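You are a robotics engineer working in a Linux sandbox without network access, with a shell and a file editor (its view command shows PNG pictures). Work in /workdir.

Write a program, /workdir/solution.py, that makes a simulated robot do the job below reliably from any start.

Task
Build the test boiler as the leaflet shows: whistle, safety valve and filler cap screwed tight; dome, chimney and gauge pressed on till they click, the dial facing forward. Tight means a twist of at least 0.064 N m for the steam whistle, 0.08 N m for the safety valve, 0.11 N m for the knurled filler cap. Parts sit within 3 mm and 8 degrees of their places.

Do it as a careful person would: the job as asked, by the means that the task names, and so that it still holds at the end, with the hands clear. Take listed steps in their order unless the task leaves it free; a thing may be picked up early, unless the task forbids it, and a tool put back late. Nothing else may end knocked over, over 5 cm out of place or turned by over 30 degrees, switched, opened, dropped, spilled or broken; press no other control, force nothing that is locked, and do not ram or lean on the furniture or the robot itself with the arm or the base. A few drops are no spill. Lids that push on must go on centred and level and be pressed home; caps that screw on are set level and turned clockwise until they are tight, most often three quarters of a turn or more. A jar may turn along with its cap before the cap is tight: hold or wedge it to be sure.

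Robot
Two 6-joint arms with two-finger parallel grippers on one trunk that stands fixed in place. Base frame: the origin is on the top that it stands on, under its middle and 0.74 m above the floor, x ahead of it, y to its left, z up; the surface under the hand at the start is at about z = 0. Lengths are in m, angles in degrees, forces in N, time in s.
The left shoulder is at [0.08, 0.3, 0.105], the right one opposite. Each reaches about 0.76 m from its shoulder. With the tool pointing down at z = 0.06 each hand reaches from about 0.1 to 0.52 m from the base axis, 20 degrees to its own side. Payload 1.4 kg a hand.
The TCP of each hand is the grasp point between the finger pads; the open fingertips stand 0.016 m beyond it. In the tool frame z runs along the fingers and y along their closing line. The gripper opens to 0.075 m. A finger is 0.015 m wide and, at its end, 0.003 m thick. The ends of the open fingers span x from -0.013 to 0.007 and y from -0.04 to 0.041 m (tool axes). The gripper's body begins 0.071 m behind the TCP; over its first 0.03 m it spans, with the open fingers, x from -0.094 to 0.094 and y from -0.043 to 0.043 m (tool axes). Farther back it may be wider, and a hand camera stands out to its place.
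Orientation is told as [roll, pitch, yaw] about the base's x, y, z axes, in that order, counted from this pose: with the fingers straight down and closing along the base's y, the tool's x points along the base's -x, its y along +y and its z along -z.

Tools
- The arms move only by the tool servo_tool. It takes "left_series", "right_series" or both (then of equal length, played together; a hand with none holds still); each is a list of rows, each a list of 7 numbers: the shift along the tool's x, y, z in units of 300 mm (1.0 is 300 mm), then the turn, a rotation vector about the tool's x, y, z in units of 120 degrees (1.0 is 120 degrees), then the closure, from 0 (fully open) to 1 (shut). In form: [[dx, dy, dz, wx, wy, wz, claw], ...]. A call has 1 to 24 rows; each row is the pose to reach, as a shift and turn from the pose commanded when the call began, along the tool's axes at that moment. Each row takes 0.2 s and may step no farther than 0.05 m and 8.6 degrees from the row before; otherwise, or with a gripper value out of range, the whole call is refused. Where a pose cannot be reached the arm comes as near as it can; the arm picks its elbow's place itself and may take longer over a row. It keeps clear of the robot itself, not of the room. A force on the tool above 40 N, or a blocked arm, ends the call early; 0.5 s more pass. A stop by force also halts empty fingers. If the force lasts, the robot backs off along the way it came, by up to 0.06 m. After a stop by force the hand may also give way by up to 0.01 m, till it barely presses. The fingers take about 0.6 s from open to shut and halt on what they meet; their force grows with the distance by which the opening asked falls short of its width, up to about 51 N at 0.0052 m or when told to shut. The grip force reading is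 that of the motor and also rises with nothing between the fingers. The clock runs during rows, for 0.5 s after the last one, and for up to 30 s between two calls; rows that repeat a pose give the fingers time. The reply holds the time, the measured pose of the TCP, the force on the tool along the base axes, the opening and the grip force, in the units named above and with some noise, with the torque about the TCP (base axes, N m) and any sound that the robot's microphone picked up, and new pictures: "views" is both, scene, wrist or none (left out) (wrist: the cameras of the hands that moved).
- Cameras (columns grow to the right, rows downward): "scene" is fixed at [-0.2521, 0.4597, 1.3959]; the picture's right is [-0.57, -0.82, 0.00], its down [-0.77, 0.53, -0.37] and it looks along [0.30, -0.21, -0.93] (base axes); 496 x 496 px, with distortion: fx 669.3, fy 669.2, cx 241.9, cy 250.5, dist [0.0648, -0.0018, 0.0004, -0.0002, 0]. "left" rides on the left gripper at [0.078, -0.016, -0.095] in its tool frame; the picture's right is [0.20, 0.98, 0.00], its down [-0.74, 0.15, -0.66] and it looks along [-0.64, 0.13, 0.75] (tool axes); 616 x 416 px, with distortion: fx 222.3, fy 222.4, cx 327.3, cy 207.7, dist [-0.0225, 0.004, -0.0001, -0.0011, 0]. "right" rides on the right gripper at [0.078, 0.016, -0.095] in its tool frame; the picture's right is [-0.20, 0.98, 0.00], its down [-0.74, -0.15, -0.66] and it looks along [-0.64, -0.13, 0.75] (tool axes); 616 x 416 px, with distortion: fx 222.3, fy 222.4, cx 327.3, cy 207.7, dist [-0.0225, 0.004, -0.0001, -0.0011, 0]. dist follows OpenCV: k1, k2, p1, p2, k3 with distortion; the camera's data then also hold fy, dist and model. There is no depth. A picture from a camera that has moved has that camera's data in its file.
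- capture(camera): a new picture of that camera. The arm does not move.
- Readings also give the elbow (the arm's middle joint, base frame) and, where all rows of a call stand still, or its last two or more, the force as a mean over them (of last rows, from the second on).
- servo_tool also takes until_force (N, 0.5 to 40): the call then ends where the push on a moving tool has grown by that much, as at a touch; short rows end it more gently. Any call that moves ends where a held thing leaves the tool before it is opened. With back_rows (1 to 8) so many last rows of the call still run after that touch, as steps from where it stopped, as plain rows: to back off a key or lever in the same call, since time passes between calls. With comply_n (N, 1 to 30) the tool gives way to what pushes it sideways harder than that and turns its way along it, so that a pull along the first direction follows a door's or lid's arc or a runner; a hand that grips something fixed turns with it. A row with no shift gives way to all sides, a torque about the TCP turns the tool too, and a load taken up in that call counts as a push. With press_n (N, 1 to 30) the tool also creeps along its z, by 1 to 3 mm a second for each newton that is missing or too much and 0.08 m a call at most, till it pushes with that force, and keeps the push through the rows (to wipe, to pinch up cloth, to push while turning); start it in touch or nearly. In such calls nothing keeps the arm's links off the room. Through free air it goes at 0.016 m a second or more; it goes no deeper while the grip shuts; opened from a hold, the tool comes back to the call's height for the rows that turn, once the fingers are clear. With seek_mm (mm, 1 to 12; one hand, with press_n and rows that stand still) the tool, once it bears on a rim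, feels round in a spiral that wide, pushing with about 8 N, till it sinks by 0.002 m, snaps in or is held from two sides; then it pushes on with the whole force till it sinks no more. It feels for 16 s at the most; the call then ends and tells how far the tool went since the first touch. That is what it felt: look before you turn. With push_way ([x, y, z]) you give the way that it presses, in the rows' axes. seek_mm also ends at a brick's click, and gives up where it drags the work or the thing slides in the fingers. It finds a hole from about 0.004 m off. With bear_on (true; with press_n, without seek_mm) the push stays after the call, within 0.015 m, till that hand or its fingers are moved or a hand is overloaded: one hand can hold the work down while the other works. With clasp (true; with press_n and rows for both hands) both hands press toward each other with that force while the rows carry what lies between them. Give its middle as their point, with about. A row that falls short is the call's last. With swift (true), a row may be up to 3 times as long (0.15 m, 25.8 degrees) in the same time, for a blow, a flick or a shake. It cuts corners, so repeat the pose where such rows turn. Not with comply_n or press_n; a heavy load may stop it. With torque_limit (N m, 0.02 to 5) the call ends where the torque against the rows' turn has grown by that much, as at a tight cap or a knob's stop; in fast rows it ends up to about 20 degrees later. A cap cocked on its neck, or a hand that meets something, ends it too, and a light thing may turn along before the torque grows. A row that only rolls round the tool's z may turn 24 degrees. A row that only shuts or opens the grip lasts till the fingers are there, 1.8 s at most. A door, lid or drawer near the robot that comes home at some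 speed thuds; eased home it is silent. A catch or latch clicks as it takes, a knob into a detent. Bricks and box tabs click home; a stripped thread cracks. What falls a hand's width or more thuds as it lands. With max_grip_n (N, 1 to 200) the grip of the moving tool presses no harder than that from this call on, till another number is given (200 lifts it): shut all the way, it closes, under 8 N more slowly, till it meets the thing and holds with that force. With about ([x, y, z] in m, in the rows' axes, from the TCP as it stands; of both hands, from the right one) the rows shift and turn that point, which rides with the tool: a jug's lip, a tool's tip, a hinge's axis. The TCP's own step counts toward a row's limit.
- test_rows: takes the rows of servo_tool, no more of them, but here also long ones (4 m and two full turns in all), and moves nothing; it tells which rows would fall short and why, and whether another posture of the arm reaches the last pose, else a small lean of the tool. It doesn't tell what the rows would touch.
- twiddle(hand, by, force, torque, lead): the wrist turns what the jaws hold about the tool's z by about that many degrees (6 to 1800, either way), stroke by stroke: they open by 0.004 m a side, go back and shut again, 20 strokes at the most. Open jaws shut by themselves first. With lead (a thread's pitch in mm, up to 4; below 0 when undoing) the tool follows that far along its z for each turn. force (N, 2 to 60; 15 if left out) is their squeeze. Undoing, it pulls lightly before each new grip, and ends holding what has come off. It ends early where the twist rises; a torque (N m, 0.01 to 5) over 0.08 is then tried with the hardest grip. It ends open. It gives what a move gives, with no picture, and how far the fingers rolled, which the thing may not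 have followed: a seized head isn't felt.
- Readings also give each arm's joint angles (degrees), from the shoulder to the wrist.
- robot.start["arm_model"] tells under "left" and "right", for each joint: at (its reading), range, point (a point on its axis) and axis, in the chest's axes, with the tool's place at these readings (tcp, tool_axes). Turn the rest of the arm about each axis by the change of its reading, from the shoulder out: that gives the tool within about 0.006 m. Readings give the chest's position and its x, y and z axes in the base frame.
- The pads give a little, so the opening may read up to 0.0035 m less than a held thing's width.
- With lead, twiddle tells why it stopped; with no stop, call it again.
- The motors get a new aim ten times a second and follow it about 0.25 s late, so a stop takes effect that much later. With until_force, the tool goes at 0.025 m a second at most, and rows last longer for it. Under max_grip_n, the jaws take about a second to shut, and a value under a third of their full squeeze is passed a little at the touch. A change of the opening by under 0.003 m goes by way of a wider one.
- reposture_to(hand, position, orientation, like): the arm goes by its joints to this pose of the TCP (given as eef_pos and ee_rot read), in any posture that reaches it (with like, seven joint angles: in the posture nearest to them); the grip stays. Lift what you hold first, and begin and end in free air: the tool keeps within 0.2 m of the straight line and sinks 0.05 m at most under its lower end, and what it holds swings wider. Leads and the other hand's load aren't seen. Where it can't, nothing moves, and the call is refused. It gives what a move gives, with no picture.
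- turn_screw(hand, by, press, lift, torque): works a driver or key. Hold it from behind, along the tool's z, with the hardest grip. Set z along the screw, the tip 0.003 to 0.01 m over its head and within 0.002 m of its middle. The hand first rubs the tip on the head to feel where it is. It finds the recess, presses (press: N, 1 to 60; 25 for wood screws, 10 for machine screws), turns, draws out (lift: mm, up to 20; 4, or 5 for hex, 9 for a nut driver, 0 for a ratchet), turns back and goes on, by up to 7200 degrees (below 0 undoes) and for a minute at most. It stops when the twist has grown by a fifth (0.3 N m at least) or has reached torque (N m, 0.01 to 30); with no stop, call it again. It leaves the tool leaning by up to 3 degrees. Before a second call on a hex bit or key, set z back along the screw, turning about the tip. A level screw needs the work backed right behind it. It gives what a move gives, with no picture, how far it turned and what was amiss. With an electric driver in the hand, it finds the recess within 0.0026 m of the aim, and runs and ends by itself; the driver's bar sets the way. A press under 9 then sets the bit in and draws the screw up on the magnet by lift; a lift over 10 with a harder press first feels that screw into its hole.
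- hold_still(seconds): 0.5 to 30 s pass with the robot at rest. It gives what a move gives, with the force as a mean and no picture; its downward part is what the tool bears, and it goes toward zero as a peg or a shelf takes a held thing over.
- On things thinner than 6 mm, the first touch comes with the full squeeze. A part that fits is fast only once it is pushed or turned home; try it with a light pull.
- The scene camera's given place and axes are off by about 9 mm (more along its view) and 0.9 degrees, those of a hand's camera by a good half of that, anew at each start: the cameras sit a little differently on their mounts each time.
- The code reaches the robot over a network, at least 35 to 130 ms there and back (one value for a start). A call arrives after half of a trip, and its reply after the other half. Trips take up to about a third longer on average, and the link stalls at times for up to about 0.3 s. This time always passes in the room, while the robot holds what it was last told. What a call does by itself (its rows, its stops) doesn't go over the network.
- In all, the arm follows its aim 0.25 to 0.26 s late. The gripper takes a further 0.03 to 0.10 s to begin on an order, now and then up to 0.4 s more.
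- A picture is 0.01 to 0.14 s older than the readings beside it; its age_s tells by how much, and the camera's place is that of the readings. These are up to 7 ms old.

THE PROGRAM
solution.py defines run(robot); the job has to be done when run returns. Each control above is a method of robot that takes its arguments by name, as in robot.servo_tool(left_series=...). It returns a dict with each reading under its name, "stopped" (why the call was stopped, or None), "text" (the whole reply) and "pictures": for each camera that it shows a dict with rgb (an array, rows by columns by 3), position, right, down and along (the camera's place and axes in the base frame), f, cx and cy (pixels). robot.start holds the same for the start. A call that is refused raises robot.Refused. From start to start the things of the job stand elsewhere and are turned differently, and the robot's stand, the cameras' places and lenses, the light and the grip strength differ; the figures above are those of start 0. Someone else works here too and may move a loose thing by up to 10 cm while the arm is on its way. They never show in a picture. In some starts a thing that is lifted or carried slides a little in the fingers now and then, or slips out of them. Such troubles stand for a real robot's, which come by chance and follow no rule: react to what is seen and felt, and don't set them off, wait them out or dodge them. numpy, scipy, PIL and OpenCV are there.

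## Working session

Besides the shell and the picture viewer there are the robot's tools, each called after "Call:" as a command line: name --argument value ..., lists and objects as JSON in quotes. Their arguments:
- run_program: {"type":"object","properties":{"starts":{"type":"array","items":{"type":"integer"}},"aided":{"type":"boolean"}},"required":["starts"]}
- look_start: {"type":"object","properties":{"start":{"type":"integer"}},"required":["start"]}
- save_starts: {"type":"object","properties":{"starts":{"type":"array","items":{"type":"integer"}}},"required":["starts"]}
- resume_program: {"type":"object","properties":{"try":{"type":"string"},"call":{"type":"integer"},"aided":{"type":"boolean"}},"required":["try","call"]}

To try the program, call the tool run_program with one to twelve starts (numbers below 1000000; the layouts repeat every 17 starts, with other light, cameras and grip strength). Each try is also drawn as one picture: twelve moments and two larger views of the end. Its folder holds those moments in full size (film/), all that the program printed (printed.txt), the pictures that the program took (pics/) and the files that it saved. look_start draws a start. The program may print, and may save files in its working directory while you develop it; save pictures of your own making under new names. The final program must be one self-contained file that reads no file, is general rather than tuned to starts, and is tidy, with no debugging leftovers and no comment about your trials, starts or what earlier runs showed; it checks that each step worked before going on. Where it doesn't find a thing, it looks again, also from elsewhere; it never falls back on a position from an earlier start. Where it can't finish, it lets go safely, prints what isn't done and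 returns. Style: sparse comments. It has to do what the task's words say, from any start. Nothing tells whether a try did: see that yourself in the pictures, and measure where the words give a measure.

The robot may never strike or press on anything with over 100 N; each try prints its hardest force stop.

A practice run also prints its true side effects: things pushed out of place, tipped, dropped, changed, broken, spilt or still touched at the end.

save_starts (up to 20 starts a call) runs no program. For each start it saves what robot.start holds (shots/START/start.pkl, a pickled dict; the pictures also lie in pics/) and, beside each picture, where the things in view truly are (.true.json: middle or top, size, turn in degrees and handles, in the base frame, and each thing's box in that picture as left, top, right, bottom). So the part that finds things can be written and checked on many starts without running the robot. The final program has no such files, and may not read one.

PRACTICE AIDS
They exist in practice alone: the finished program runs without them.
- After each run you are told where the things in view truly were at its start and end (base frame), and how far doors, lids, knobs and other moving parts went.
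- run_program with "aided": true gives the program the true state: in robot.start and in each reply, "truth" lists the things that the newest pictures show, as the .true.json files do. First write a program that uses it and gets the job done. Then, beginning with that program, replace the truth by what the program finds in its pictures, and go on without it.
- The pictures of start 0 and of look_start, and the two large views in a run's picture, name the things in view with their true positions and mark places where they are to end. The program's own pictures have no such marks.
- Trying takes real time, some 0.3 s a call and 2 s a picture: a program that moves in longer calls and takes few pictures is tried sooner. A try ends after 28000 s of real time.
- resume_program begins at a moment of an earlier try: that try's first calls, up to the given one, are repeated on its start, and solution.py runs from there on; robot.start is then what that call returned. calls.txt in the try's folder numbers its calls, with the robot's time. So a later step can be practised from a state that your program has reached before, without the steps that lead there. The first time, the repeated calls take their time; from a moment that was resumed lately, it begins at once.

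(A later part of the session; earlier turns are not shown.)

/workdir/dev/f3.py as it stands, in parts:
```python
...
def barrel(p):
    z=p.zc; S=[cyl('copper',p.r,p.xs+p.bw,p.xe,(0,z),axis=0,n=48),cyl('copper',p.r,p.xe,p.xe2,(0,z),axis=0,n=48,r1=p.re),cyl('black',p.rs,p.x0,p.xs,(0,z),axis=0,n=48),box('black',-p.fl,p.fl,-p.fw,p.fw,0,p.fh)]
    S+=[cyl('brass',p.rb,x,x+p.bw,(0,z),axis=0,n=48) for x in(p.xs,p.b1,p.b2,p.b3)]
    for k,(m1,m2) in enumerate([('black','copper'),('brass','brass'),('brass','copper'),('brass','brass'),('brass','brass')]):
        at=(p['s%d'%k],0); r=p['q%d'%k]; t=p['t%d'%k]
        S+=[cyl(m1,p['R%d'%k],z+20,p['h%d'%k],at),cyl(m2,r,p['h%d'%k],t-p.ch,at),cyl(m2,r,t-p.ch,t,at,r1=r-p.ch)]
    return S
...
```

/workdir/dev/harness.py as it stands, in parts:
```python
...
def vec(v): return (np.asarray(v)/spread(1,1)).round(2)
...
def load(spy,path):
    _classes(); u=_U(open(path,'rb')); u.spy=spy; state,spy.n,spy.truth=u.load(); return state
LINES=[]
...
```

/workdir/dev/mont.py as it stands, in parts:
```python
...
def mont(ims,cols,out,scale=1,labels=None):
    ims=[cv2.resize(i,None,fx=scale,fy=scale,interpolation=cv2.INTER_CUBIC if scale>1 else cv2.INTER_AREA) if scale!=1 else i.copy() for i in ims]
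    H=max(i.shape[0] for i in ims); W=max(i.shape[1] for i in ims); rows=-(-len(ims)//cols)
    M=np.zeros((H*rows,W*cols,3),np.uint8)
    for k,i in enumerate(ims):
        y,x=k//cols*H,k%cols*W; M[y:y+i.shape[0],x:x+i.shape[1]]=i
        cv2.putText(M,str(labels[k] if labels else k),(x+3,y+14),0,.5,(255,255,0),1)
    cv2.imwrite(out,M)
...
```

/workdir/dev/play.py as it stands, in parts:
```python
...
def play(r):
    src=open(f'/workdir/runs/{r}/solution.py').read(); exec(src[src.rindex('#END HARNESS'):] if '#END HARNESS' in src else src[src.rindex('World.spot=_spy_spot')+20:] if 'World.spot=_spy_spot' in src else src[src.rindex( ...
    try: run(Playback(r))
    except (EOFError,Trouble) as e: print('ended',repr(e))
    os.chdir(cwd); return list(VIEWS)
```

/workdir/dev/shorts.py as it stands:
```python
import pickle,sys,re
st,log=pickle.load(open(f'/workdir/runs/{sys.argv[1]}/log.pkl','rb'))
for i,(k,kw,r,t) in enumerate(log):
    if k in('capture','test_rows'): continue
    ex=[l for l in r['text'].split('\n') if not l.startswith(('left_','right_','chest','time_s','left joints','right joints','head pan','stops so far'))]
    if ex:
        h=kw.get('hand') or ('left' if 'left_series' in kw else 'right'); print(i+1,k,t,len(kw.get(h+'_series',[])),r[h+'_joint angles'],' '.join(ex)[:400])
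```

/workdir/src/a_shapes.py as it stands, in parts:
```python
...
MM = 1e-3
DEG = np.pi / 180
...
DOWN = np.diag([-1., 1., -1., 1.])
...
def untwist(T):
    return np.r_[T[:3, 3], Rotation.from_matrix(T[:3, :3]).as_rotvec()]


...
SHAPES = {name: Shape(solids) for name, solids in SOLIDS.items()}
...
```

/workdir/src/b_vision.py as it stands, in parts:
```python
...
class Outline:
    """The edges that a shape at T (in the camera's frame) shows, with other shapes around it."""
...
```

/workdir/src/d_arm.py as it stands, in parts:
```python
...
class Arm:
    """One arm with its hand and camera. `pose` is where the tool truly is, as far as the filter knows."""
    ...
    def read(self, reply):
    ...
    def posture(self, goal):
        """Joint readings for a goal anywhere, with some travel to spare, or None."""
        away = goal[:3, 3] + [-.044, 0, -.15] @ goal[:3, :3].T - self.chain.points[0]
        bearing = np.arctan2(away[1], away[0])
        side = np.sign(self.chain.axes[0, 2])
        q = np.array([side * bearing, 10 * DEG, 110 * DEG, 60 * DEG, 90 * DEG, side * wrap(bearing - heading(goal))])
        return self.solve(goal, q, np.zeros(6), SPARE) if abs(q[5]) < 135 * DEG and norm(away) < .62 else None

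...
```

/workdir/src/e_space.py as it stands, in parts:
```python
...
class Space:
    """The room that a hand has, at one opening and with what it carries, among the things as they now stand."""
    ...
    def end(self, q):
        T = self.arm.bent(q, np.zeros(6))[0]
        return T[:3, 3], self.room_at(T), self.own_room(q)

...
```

View /workdir/runs/025_start2/film.png

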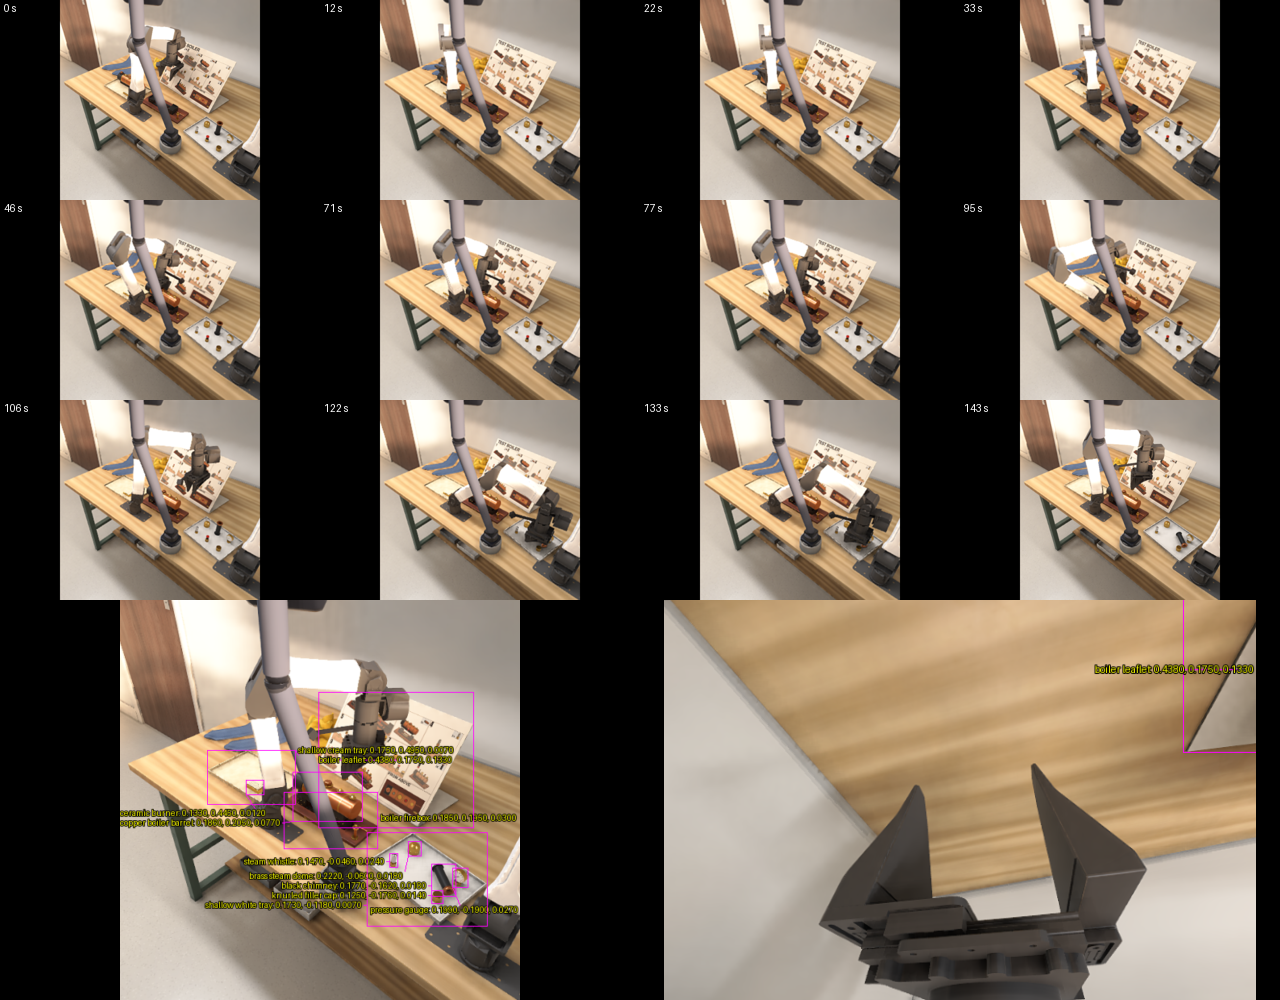

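```bash
cd /workdir; cut -c1-175 runs/025_start2/dbg.txt | sed 's/ hand .*//' | tail -32; python3 dev/shorts.py 025_start2 | cut -c1-300
```

```text
n7 t12 l g75.1 F[0 0 2] approach [0.37 n1366 s1.7] [ 0.9  -7.48 18.07  0.22 -0.07 -0.37]
n9 t15 l g75.1 F[0 1 2] approach [0.30 n1430 s2.0] [ 0.91 -2.14  9.4  -0.42  0.09  0.07]
n14 t33 l g75.1 F[1 0 0] at [0.34 n1301 s3.8] [ 0.09  0.96 -2.61  0.35  0.07 -0.05]
n16 t35 l g55.8 F[ 0  0 -2] held [0.36 n1249 s1.6] [ 0.22 -0.   -2.97  1.02  0.44 -0.15]
 TRUE barrel [0.207, 0.494, 0.059] yaw -90.0 tilt 0 z [0.02, 0.097] |
n20 t42 l g55.8 F[ 2  0 -5] travelled [ 1.19 -0.13 -0.79  0.09  0.09 -0.2 ]
n21 t42 l g55.8 F[ 2  0 -5] look [0.00 n0 s0.0 BAD] [0.39 n1264 s0.5 g-0.00] off [-1.22 64.57 21.11 -0.09  0.02 -0.21]
n23 t46 l g55.8 F[ 2  0 -4] travelled [-1.08 -0.26 -0.17  0.27  0.14 -0.16]
n24 t46 l g55.8 F[ 2  0 -4] look [0.62 n382 s1.8] [0.38 n1259 s0.9 g0.00] off [-1.44  2.45 23.15  5.76  0.65 -0.29]
n26 t50 l g55.8 F[ 0  0 -4] look [0.48 n465 s1.4] [0.36 n1265 s0.7 g0.00] off [ 1.67 -0.68 11.66 -0.09  0.01  0.15]
checkpoint barrel_hover call 26
n27 t54 l g55.8 F[ 1 -1 -3] hover [-0.28 -2.25  8.62 -0.49  0.1   0.36]
n28 t71 l g55.8 F[ 0 -5  2] felt [ 3.85 -3.72  4.1  -2.39 -5.12  0.97] ['the left tool went since the first touch: [0.0003, -0.0011, -0.0022]']
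n29 t71 l g55.8 F[ 0 -5  2] look [0.52 n610 s1.1] [0.35 n1217 s0.9 g0.21 JOLT] off [ 2.48 -4.44  3.15 -2.46 -2.77  0.1 ]
 TRUE barrel [0.182, 0.206, 0.081] yaw -90.0 tilt 3 z [0.04, 0.122] |
 TRUE barrel [0.182, 0.206, 0.081] yaw -90.0 tilt 3 z [0.04, 0.122] | firebox [0.185, 0.195, 0.03] yaw -90.0 tilt 0 z [0.0, 0.06] |
checkpoint barrel_in call 29
n30 t77 l g55.8 F[3 0 2] lowered [ 1.54 -5.25  2.15 -1.35 -0.98 -1.21]
n31 t77 l g55.8 F[3 0 2] look [0.45 n466 s1.9] [0.35 n1236 s0.4 g0.13 JOLT] off [ 2.61 -4.6   3.18 -1.35 -2.27 -0.8 ]
n37 t96 l g65.8 F[ 0  0 -1] look [0.66 n373 s3.2] [0.41 n1262 s3.2 g0.20 JOLT] off [  4.18  -5.21   4.44 -10.81  -1.62  -1.21]
 TRUE barrel [0.186, 0.205, 0.077] yaw -91.0 tilt 11 z [0.035, 0.12] | firebox [0.185, 0.195, 0.03] yaw -90.0 tilt 0 z [0.0, 0.06] |
checkpoint barrel_done call 37
n37 t96 l g65.8 F[ 0  0 -1] PLAN valve [   0.      0.     29.     23.49 -178.46   -0.  ] 29.999999999999996 real 132
n43 t110 l g31.7 F[-1  0  2] travelled [-11.99  10.56 -25.95   0.75  -3.67  -1.74]
n44 t110 l g31.7 F[-1  0  2] approach [0.33 n212 s3.4] [-21.29  -2.4   -7.46   0.45  -6.19  -0.77]
n46 t113 l g31.7 F[ 0 -6  0] approach [0.29 n210 s2.8] [-8.16 -1.68 -4.09 -0.41 -2.99 -1.44]
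n48 t114 l g31.7 F[ 0 -5  1] approach [0.43 n204 s0.9] [-2.48 -2.11  7.6   0.65 -0.13 -0.06]
n54 t132 l g31.7 F[0 3 0] at [0.35 n217 s0.8] [-3.04 -0.16 -4.67 -0.07 -0.98  0.06]
n56 t134 l g16.4 F[ 0  2 -1] held [0.38 n204 s0.9] [-2.73  0.18 -4.9   0.14 -0.9  -0.07]
 TRUE valve [0.137, -0.114, 0.039] yaw -101.0 tilt 1 z [0.023, 0.055] |
n60 t143 l g16.1 F[ 2 -2  2] travelled [1.21 0.41 2.51 0.34 1.03 0.  ]
n61 t143 l g16.1 F[ 2 -2  2] look [0.30 n1622 s2.6 g0.08 JOLT] [0.41 n195 s1.1 g0.09 JOLT] off [  7.11  -0.87  36.4    6.44 -12.33  -0.12]
28 servo_tool hover 2 [12.2, -14.1, 0.0, 130.9, 81.1, 81.5, 101.3] the left tool went since the first touch: [0.0003, -0.0011, -0.0022]
```

```bash
cd /workdir
cat > /tmp/a.py <<'EOF'
exec(open('/workdir/dev/play.py').read())
_route=Space.route
def route(s,goal):
    p=_route(s,goal)
    if p is None: print('route',(s.arm.q/DEG).round(),(goal/DEG).round(),np.hstack(s.end(s.arm.q))/MM,np.hstack(s.end(goal))/MM,len(s.arm.cruising))
    return p
Space.route=route
_f=Arm.follow
def f(s,path,**k):
    if path is None:
        import traceback; print([x.name for x in traceback.extract_stack()[-5:-1]],(s.q/DEG).round())
    return _f(s,path,**k)
Arm.follow=f
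_l=Arm.line
def l(s,goals,*a,**k):
    p=_l(s,goals,*a,**k)
    if p is None: print('line fails',[vec(untwist(g@DOWN)).round() for g in goals[-2:]],[s.posture(g) is not None for g in goals])
    return p
Arm.line=l
for r in sys.argv[1:]:
    print('==',r); play(r); print('\n'.join(l[:200] for l in LINES[-3:]))
    log=pickle.load(open(f'/workdir/runs/{r}/log.pkl','rb'))[1]
    import collections; print(collections.Counter(e[2]['text'][:150] for e in log[-12:] if e[0]=='test_rows'))
EOF
python3 /tmp/a.py 025_start0 025_start5 025_start8 025_start11 025_start13 2>&1 | cut -c1-330
```

```text
== 025_start0
['run', 'carry_out', 'bring', 'travel'] [70. 47. 55. 76. 89.  3.]
trouble the left arm finds no way to its goal
real 29 cpu 53
n115 t243 l g39.8 F[ 1 -1  1] at [0.57 n560 s0.9] [ 0.01 -0.38 -0.03  0.09 -0.12 -0.1 ]
n117 t245 l g21.1 F[ 1 -2  3] held [0.55 n502 s0.5] [ 0.06 -0.04 -0.15  0.05 -0.1  -0.14]
 TRUE chimney [0.212, -0.093, 0.059] yaw -95.0 tilt 0 z [0.023, 0.095] |
Counter({'left hand would fall short: row 24 (row 24: the arm would meet the other arm; short by 0.045 m and 0.0 degrees; no clear posture reaches the last pose': 4, 'left hand would fall short: row 24 (row 24: the arm would meet the other arm; short by 0.042 m and 2.0 degrees; no clear posture reaches the last pose': 2, 'left h
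== 025_start5
line fails [array([ 188., -240.,  143.,   -3.,   11.,   29.])] [False]
['run', 'carry_out', 'insert', 'move'] [ 31. -12. 114.  84.  93.  -3.]
trouble the right arm finds no way to its goal
real 17 cpu 85
n68 t153 r g12.7 F[ 2 -1  7] look [0.40 n1604 s3.2 g0.04] [0.34 n168 s0.9 g0.07 JOLT] off [ 0.32  0.94  6.33  2.21 -3.19  1.12] hand [ 0.45  0.14 -1.3  -0.02 -2.46 -0.94]
 TRUE valve [0.185, -0.24, 0.124] yaw 0.0 tilt 0 z [0.108, 0.14] |
n71 t161 r g12.7 F[ 0  0 -1] look [0.39 n1639 s1.9 g0.01] [0.39 n160 s1.8 g0.15 JOLT] off [ 0.23  0.38  8.33  1.75 -3.29  1.42] hand [  3.09   0.21  -2.05  -0.05 -10.75  -1.61]
Counter()
== 025_start8
['run', 'carry_out', 'bring', 'travel'] [-50.  15. 104.  75. 104.  44.]
trouble the left arm finds no way to its goal
real 8 cpu 98
n50 t108 l g74.6 F[1 0 0] at [0.44 n1367 s3.4] [-0.43  0.37 -0.8  -0.   10.01  0.14]
n52 t110 l g55.6 F[1 1 1] held [0.44 n1282 s1.4] [-0.85 -0.24 -0.64  0.24 10.    0.07]
 TRUE barrel [0.207, 0.495, 0.061] yaw -90.0 tilt 0 z [0.023, 0.099] |
Counter()
== 025_start11
['run', 'carry_out', 'bring', 'travel'] [-52.  15. 105.  65.  92.  -0.]
trouble the right arm finds no way to its goal
real 25 cpu 144
n120 t246 r g39.7 F[ 0 -1  0] at [0.59 n524 s2.0] [-0.6   0.12 -0.73 -0.03 -0.11 -0.03]
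n122 t248 r g21.0 F[0 0 0] held [0.59 n464 s1.2] [-0.54 -0.21 -0.84 -0.07  0.1  -0.04]
 TRUE chimney [0.21, -0.526, 0.057] yaw -115.0 tilt 1 z [0.021, 0.093] |
Counter()
== 025_start13
line fails [array([188., 159., 157.,  -0.,  -1., -44.]), array([188., 160., 143.,   4.,  14., -46.])] [True, False]
['run', 'carry_out', 'bring', 'move'] [ 48. -10. 105.  82.  89.   4.]
trouble the left arm finds no way to its goal
real 18 cpu 175
 TRUE valve [0.137, -0.106, 0.04] yaw -91.0 tilt 0 z [0.024, 0.056] |
n58 t143 l g12.6 F[-1  0  0] travelled [-5.41  1.26 -3.55 -0.05 -1.28 -0.64]
n59 t143 l g12.6 F[-1  0  0] look [0.32 n1704 s1.8 g0.06 JOLT] [0.50 n149 s2.9 g0.17 JOLT] off [  3.21   2.49  29.79   5.44 -13.12   0.33] hand [  3.34  -0.05  -0.97  -0.11 -13.75  -0.7 ]
Counter({'every row is in reach': 1})
```

```bash
cd /workdir; cat > /tmp/a.py <<'EOF'
exec(open('/workdir/dev/play.py').read())
ims=[]
for r in sys.argv[1:]:
    V=[v for v in play(r) if v['held'] and v['name'] not in('barrel','burner')]
    for v in V[:4]:
        v['shape']=SHAPES[v['name']]; v['T']=v['Tf']=V[0]['Tf'] if v['name']==V[0]['name'] else v['Tf']
        pic=v['pic']; o=Outline(pic,v['shape'],v['T'],v['others'],v['ground']); s=5
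        im=cv2.resize((255*(pic.rgb[...,::-1]/255.)**.7).astype(np.uint8),None,fx=s,fy=s,interpolation=cv2.INTER_CUBIC)
        for p in ((o.pixels[::2]+.5)*s-.5).round().astype(int): im[p[1]:p[1]+2,p[0]:p[0]+2]=(0,255,0)
        x,y=((o.pixels.min(0)+o.pixels.max(0))/2).astype(int); ims.append(im[(y-40)*s:(y+40)*s,(x-28)*s:(x+28)*s])
mont(ims,4,'/workdir/v/a.png')
EOF
python3 /tmp/a.py 025_start5 025_start13 025_start11 2>&1 | cut -c1-330
```

```text
trouble the right arm finds no way to its goal
real 21 cpu 40
Traceback (most recent call last):
  File "/tmp/a.py", line 6, in <module>
    v['shape']=SHAPES[v['name']]; v['T']=v['Tf']=V[0]['Tf'] if v['name']==V[0]['name'] else v['Tf']
               ~~~~~~^^^^^^^^^^^
KeyError: 'fingers'
```

View /workdir/v/a.png

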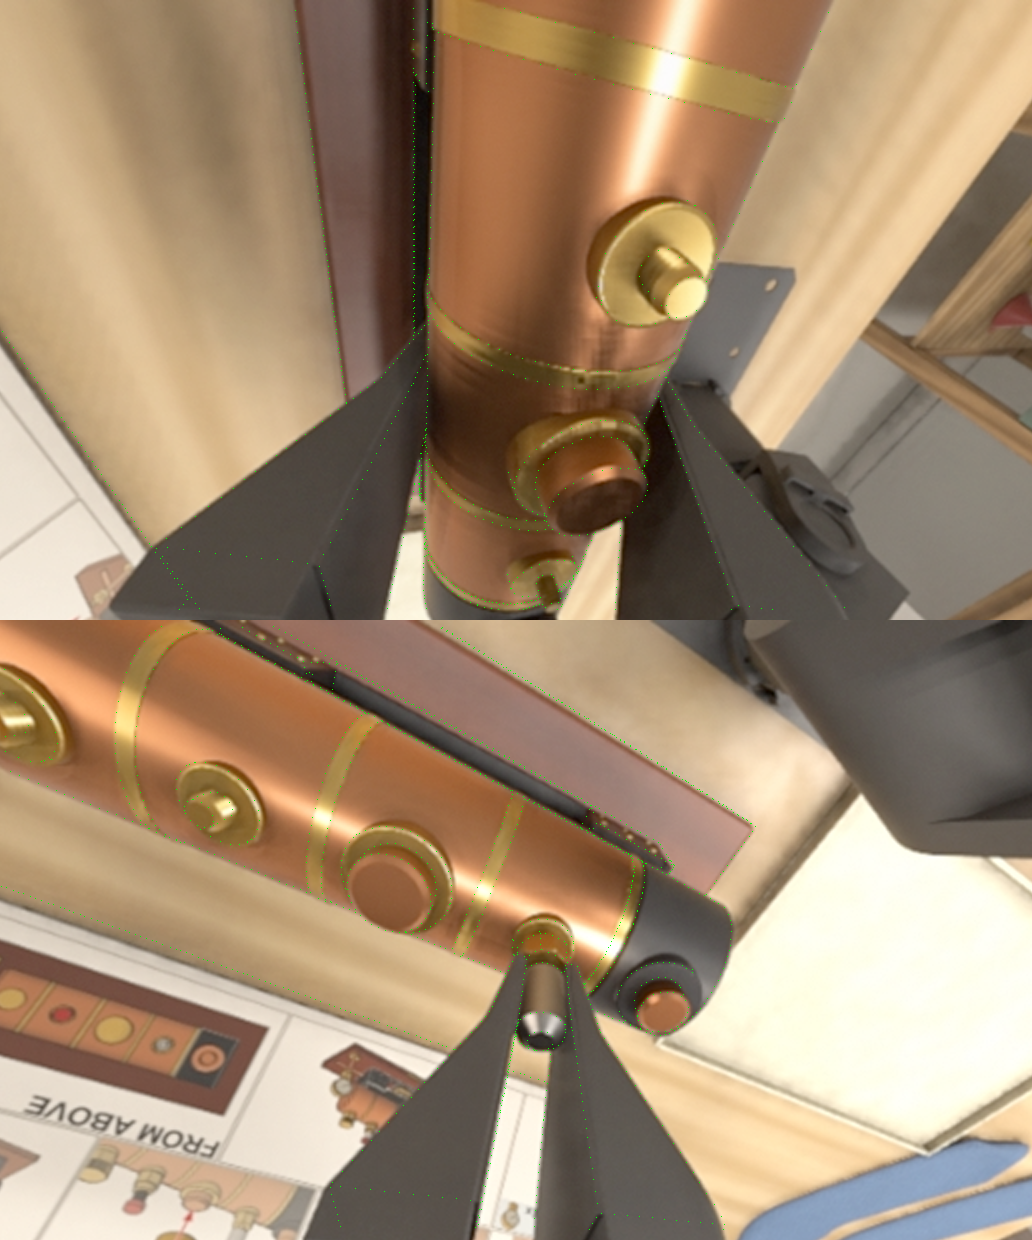

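```bash
cd /workdir; ls; wc -l src/*.py dev/*.py; cat build.sh
```

```text
build.sh
dev
pics
runs
shots
solution.py
src
start0
tools_tab.py
v
   234 src/a_shapes.py
   175 src/b_vision.py
   119 src/c_world.py
   298 src/d_arm.py
   127 src/e_space.py
   124 src/f_parts.py
   192 src/h_step.py
    39 src/i_job.py
    11 dev/an.py
     4 dev/b1.py
    20 dev/b2.py
    12 dev/b3.py
    23 dev/ba1.py
    72 dev/base0.py
    23 dev/dry.py
    15 dev/e1.py
    19 dev/e2.py
    26 dev/e3.py
    23 dev/e4.py
     4 dev/ed.py
    23 dev/f1.py
     9 dev/f2.py
    17 dev/f3.py
    15 dev/f4.py
    11 dev/f5.py
    31 dev/f6.py
    20 dev/f7.py
    27 dev/f8.py
    29 dev/f9.py
    82 dev/fitlib.py
    12 dev/g1.py
    16 dev/g2.py
    26 dev/g3.py
    28 dev/g4.py
    14 dev/g5.py
    75 dev/harness.py
    18 dev/k1.py
    18 dev/mont.py
    33 dev/play.py
    13 dev/plot.py
    26 dev/r1.py
    21 dev/r2.py
     9 dev/reach.py
    48 dev/sfit.py
     7 dev/shorts.py
    11 dev/t1.py
    17 dev/t2.py
    10 dev/t3.py
    13 dev/t4.py
    13 dev/t5.py
    19 dev/t6.py
   177 dev/vis0.py
    16 dev/x1.py
    40 dev/x10.py
    10 dev/x11.py
    18 dev/x2.py
    23 dev/x3.py
    16 dev/x4.py
    19 dev/x5.py
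    10 dev/x6.py
    24 dev/x7.py
    11 dev/x8.py
    40 dev/x9.py
    20 dev/xlib.py
  2695 total
#!/bin/bash
# usage: build.sh [dev tail files...]; without arguments: the final program (no #DBG lines)
cd /workdir
if [ $# -eq 0 ]; then cat src/[a-z]_*.py | grep -v '#DBG' > solution.py; else cat src/[a-z]_*.py "$@" > solution.py; fi
python3 -m py_compile solution.py; rm -rf __pycache__
```

```bash
cd /workdir; cat src/a_shapes.py
```

```text
"""Builds the test boiler: burner, barrel, three screwed and three pressed fittings.

Known shapes are fitted to the edges in the hand cameras' pictures. One Kalman filter holds the places of all
things together with the errors of the arms, and the joints' friction is fed forward for fine moves.
"""
import heapq

import cv2
import numpy as np
from scipy.spatial.transform import Rotation

MM = 1e-3
DEG = np.pi / 180
EYE = np.eye(4)
DOWN = np.diag([-1., 1., -1., 1.])


class Trouble(Exception):
    pass


# ---------------------------------------------------------------- poses

def pose(R, p=(0, 0, 0)):
    T = np.eye(4)
    T[:3, :3], T[:3, 3] = R, p
    return T


def twist(v):
    return pose(cv2.Rodrigues(np.array(v[3:], float))[0], v[:3])


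def untwist(T):
    return np.r_[T[:3, 3], Rotation.from_matrix(T[:3, :3]).as_rotvec()]


def shift(x=0., y=0., z=0.):
    return pose(np.eye(3), (x, y, z))


def turn(x=0., y=0., z=0.):
    return twist([0, 0, 0, x, y, z])


def inv(T):
    return pose(T[:3, :3].T, -T[:3, :3].T @ T[:3, 3])


def apply(T, X):
    return np.asarray(X) @ T[:3, :3].T + T[:3, 3]


def between(A, B):
    return untwist(inv(A) @ B)


def adjoint(T):
    R = T[:3, :3]
    return np.block([[R, np.cross(T[:3, 3], R.T).T], [np.zeros((3, 3)), R]])


def heading(T):
    return np.arctan2(-T[0, 1], T[1, 1])


def wrap(angle, period=2 * np.pi):
    return (angle + period / 2) % period - period / 2


def norm(v):
    return np.linalg.norm(v, axis=-1)


def unit(v):
    return v / np.maximum(norm(v), 1e-12)[..., None]


def spread(shifts, turns):
    """Six standard deviations from millimetres and degrees."""
    return np.r_[np.broadcast_to(shifts, 3) * MM, np.broadcast_to(turns, 3) * DEG]


# ---------------------------------------------------------------- shapes, in millimetres

def box(stuff, xs, ys, zs):
    ring = np.array([[xs[i], ys[j]] for i, j in ((0, 0), (1, 0), (1, 1), (0, 1))], float)
    return (stuff, *(np.c_[ring, [z] * 4] for z in zs))


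def cone(stuff, radii, ends, at=(0, 0), axis=2, sides=24):
    a = np.arange(sides) * 2 * np.pi / sides
    ring = np.c_[np.cos(a), np.sin(a)] * (1 + 3.3 / sides ** 2 if sides > 6 else 1)
    rings = (np.c_[ring * r + at, [h] * sides] for r, h in zip(np.broadcast_to(radii, 2), ends))
    return (stuff, *(np.roll(r, axis + 1, 1) for r in rings))


def nut(flats, height):
    stuff, *rings = cone('brass', flats / np.sqrt(3), (0, height), sides=6)
    return (stuff, *(apply(turn(z=90 * DEG), ring) for ring in rings))


class Shape:
    """A union of convex prisms, with points sampled along their edges."""

    def __init__(self, solids, counts=None):
        parts, self.counts = [], []
        for k, (_, a, b) in enumerate(solids):
            n, a, b = len(a), a * MM, b * MM
            a1, b1, i = np.roll(a, -1, 0), np.roll(b, -1, 0), np.arange(n)
            normals = unit(np.vstack([np.cross(b1 - a, b - a1), np.cross(a, a1).sum(0), np.cross(b, b1).sum(0)]))
            on = np.vstack([(a + a1 + b + b1) / 4, a.mean(0), b.mean(0)])
            normals *= np.sign(((on - on[-2:].mean(0)) * normals).sum(1))[:, None]
            start, run = np.vstack([a, b, a]), np.vstack([a1 - a, b1 - b, b - a])
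            count = counts[k] if counts else np.maximum(1, np.round(norm(run) / MM)).astype(int)
            self.counts.append(count)
            e = np.repeat(np.arange(3 * n), count)
            step = run[e] / count[e, None]
            place = np.arange(len(e)) - (np.cumsum(count) - count)[e] + .5
            faces = np.c_[np.r_[i, i, i], np.r_[[n] * n, [n + 1] * n, (i - 1) % n]]
            parts.append((normals, (normals * on).sum(1), start[e] + step * place[:, None], step, normals[faces[e]]))
        self.normals, self.offsets, self.points, self.steps, self.flanks = map(np.concatenate, zip(*parts))
        sizes = [len(p[0]) for p in parts]
        self.first = np.cumsum(sizes) - sizes
        self.stuff = np.repeat([STUFFS.index(s[0]) for s in solids], sizes)
        self.sharp = (self.flanks[:, 0] * self.flanks[:, 1]).sum(1) < .85
        self.bounds = np.array([self.points.min(0) - MM, self.points.max(0) + MM])

    def cast(self, eye, rays):
        """Depth and face at which each ray enters the shape; depth 9 for a miss."""
        depth, face = np.full(len(rays), 9.), np.zeros(len(rays), int)
        slabs = (self.bounds - eye)[:, None] / (rays + 1e-12)
        near = slabs.min(0).max(1) < slabs.max(0).min(1)
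        if near.any():
            slope = (rays[near] @ self.normals.T + 1e-12).astype(np.float32)
            t = (self.offsets - self.normals @ eye).astype(np.float32) / slope
            entries = np.where(slope < 0, t, np.float32(-9))
            enter = np.maximum.reduceat(entries, self.first, 1)
            leave = np.minimum.reduceat(np.where(slope > 0, t, np.float32(9)), self.first, 1)
            enter[(enter > leave) | (enter < 0)] = 9
            depth[near] = least = enter.min(1)
            face[near] = (entries == least[:, None]).argmax(1)
        return depth, face

    def distance(self, points):
        """Lower bound of the distance of each point from the shape."""
        return np.maximum.reduceat(points @ self.normals.T - self.offsets, self.first, 1).min(1)


# Brightness, redness and yellowness of each material.
LOOKS = dict(black=(.75, 0, 0), wood=(1.15, .45, .1), table=(1.65, .17, .22), tray=(1.75, .02, .05),
             copper=(1.3, .55, .3), brass=(1.45, .2, .55), steel=(1.5, .02, .03), red=(1.2, 1., .05),
             white=(1.9, .02, .04), finger=(.9, .03, .03))
STUFFS = list(LOOKS)
COLOURS = np.array(list(LOOKS.values()))

WORKS_X, POST_AT, PLATE_Z, CRADLE_Z = -10.4, (119., -30.2), 12., 36.
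BUSH_Z, STUD_Z, COLLAR_Z = 68., 76.1, 52.
# Place along the barrel, radius of the stud and radius of its bush.
STUDS = dict(chimney=(-87.1, 8., 13.7), whistle=(-44.5, 2.5, 9.3), dome=(0., 10.6, 14.8), valve=(44.5, 3.05, 9.3),
             cap=(87.1, 4.1, 9.3))


def coarse(stuff, a, b):
    """The same solid with eight sides at most, grown to hold it."""
    if len(a) < 16:
        return stuff, a, b
    return (stuff, *(ring.mean(0) + 1.07 * (ring[::len(ring) // 8] - ring.mean(0)) for ring in (a, b)))


def skin(solids, pitch):
    """Points spread over the sides of the solids, in metres."""
    points = []
    for _, a, b in solids:
        for t in np.linspace(0, 1, int(norm(b - a).max() / pitch) + 2):
            ring = a + t * (b - a)
            for p, q in zip(ring, np.roll(ring, -1, 0)):
                points += list(np.linspace(p, q, int(norm(q - p) / pitch) + 1, endpoint=False))
    return np.array(points) * MM


def firebox_solids():
    solids = [box('wood', (-135, 135), (-52, 52), (0, PLATE_Z))]
    for s in (-1, 1):
        for xs, ys, zs in (((53, 89.6), (-26, 26), (PLATE_Z, CRADLE_Z)), ((86.6, 89.6), (-26, 26), (CRADLE_Z, 42.8)),
                           ((53, 89.6), (23, 26), (CRADLE_Z, 42.8)), ((53, 89.6), (-26, -23), (CRADLE_Z, 42.8)),
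                           ((-53, 53), (16, 26), (PLATE_Z, 16.6)), ((28, 31), (-16, 16), (PLATE_Z, 16.6))):
            solids.append(box('black', WORKS_X + s * np.array(xs), s * np.array(ys), zs))
    return solids + [cone('brass', 9, (PLATE_Z, 15.5), POST_AT), cone('copper', 3.2, (15.5, 47), POST_AT, sides=16),
                     cone('brass', 8, (47, COLLAR_Z), POST_AT), cone('brass', 3.55, (COLLAR_Z, 58.7), POST_AT),
                     cone('brass', (3.55, 2.3), (58.7, 60), POST_AT)]


def barrel_solids():
    shell = [('copper', 27.8, (-64, 103)), ('copper', (27.8, 25.3), (103, 105)), ('black', 28.1, (-104.6, -68))]
    shell += [('brass', 28.2, (x - 2, x + 2)) for x in (-65.9, -22.3, 22.3, 65.9)]
    solids = [cone(*ring, at=(0, 37.2), axis=0, sides=40) for ring in shell]
    solids.append(box('black', (-85.7, 85.7), (-21, 21), (0, 17)))
    for name, (x, stud, bush) in STUDS.items():
        solids += [cone('black' if name == 'chimney' else 'brass', bush, (57, BUSH_Z), (x, 0)),
                   cone('copper' if stud > 6 else 'brass', stud, (BUSH_Z, STUD_Z), (x, 0))]
    return solids


def finger_solids(gap):
    sections = ((16, 5.4, -5.7, 0, 3), (-10.9, 6.2, -28.5, .6, 7), (-53.9, 6.3, -67.3, 3.5, 24.5))
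    solids = []
    for s in (-1, 1):
        rings = [box('', (back, front), (s * (gap / 2 + inner), s * (gap / 2 + outer)), (z,))[1]
                 for z, front, back, inner, outer in sections]
        solids += [('finger', a, b) for a, b in zip(rings, rings[1:])]
    return solids


SOLIDS = dict(
    leaflet=[('white', *(np.array([[x, -96, 0], [x, 96, 0], [x, 38, 265]], float) for x in (-210, 210)))],
    firebox=firebox_solids(),
    barrel=barrel_solids(),
    burner=[box('brass', (-27, 27), (-15, 15), (0, 15.3)), box('white', (-25.5, 25.5), (-13.3, 13.3), (15.3, 16)),
            *(cone('black', .7, (16, 16.02), (5 * i, 5 * j - 7.5), sides=8) for i in range(-4, 5) for j in range(4))],
    whistle=[nut(14, 10.5), cone('brass', 3, (10.5, 14), sides=12), cone('steel', 5.9, (14, 35.7)),
             cone('steel', (5.9, 3), (35.7, 39))],
    valve=[nut(15.4, 11), cone('brass', 7, (11, 16.3)), cone('black', 4.5, (16.3, 29.4), sides=12),
           cone('red', 7, (29.4, 31.8))],
    cap=[nut(17.8, 10), cone('brass', 10.75, (10, 19.2))],
    dome=[cone('brass', 14.85, (0, 16.7)), cone('brass', (14.85, 13.6), (16.7, 21.2)), cone('brass', (13.6, 7), (21.2, 28))],
    chimney=[cone('black', 13.95, (0, .6)), cone('black', (13.95, 10.85), (.6, 2.8)), cone('black', 10.85, (2.8, 63.3)),
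             cone('copper', (10.95, 14), (63.3, 71.8)), cone('black', 8, (71.8, 71.82))],
    gauge=[nut(16, 10.7), cone('brass', 3, (10.7, 15), sides=12), cone('brass', 15.4, (-6.2, 5.6), (29.1, 0), axis=1),
           cone('white', 14.8, (-6.4, -6.2), (29.1, 0), axis=1)])
SHAPES = {name: Shape(solids) for name, solids in SOLIDS.items()}
HULLS = {name: Shape([coarse(*s) for s in solids if norm(s[2] - s[1]).max() > .5]) for name, solids in SOLIDS.items()}
```

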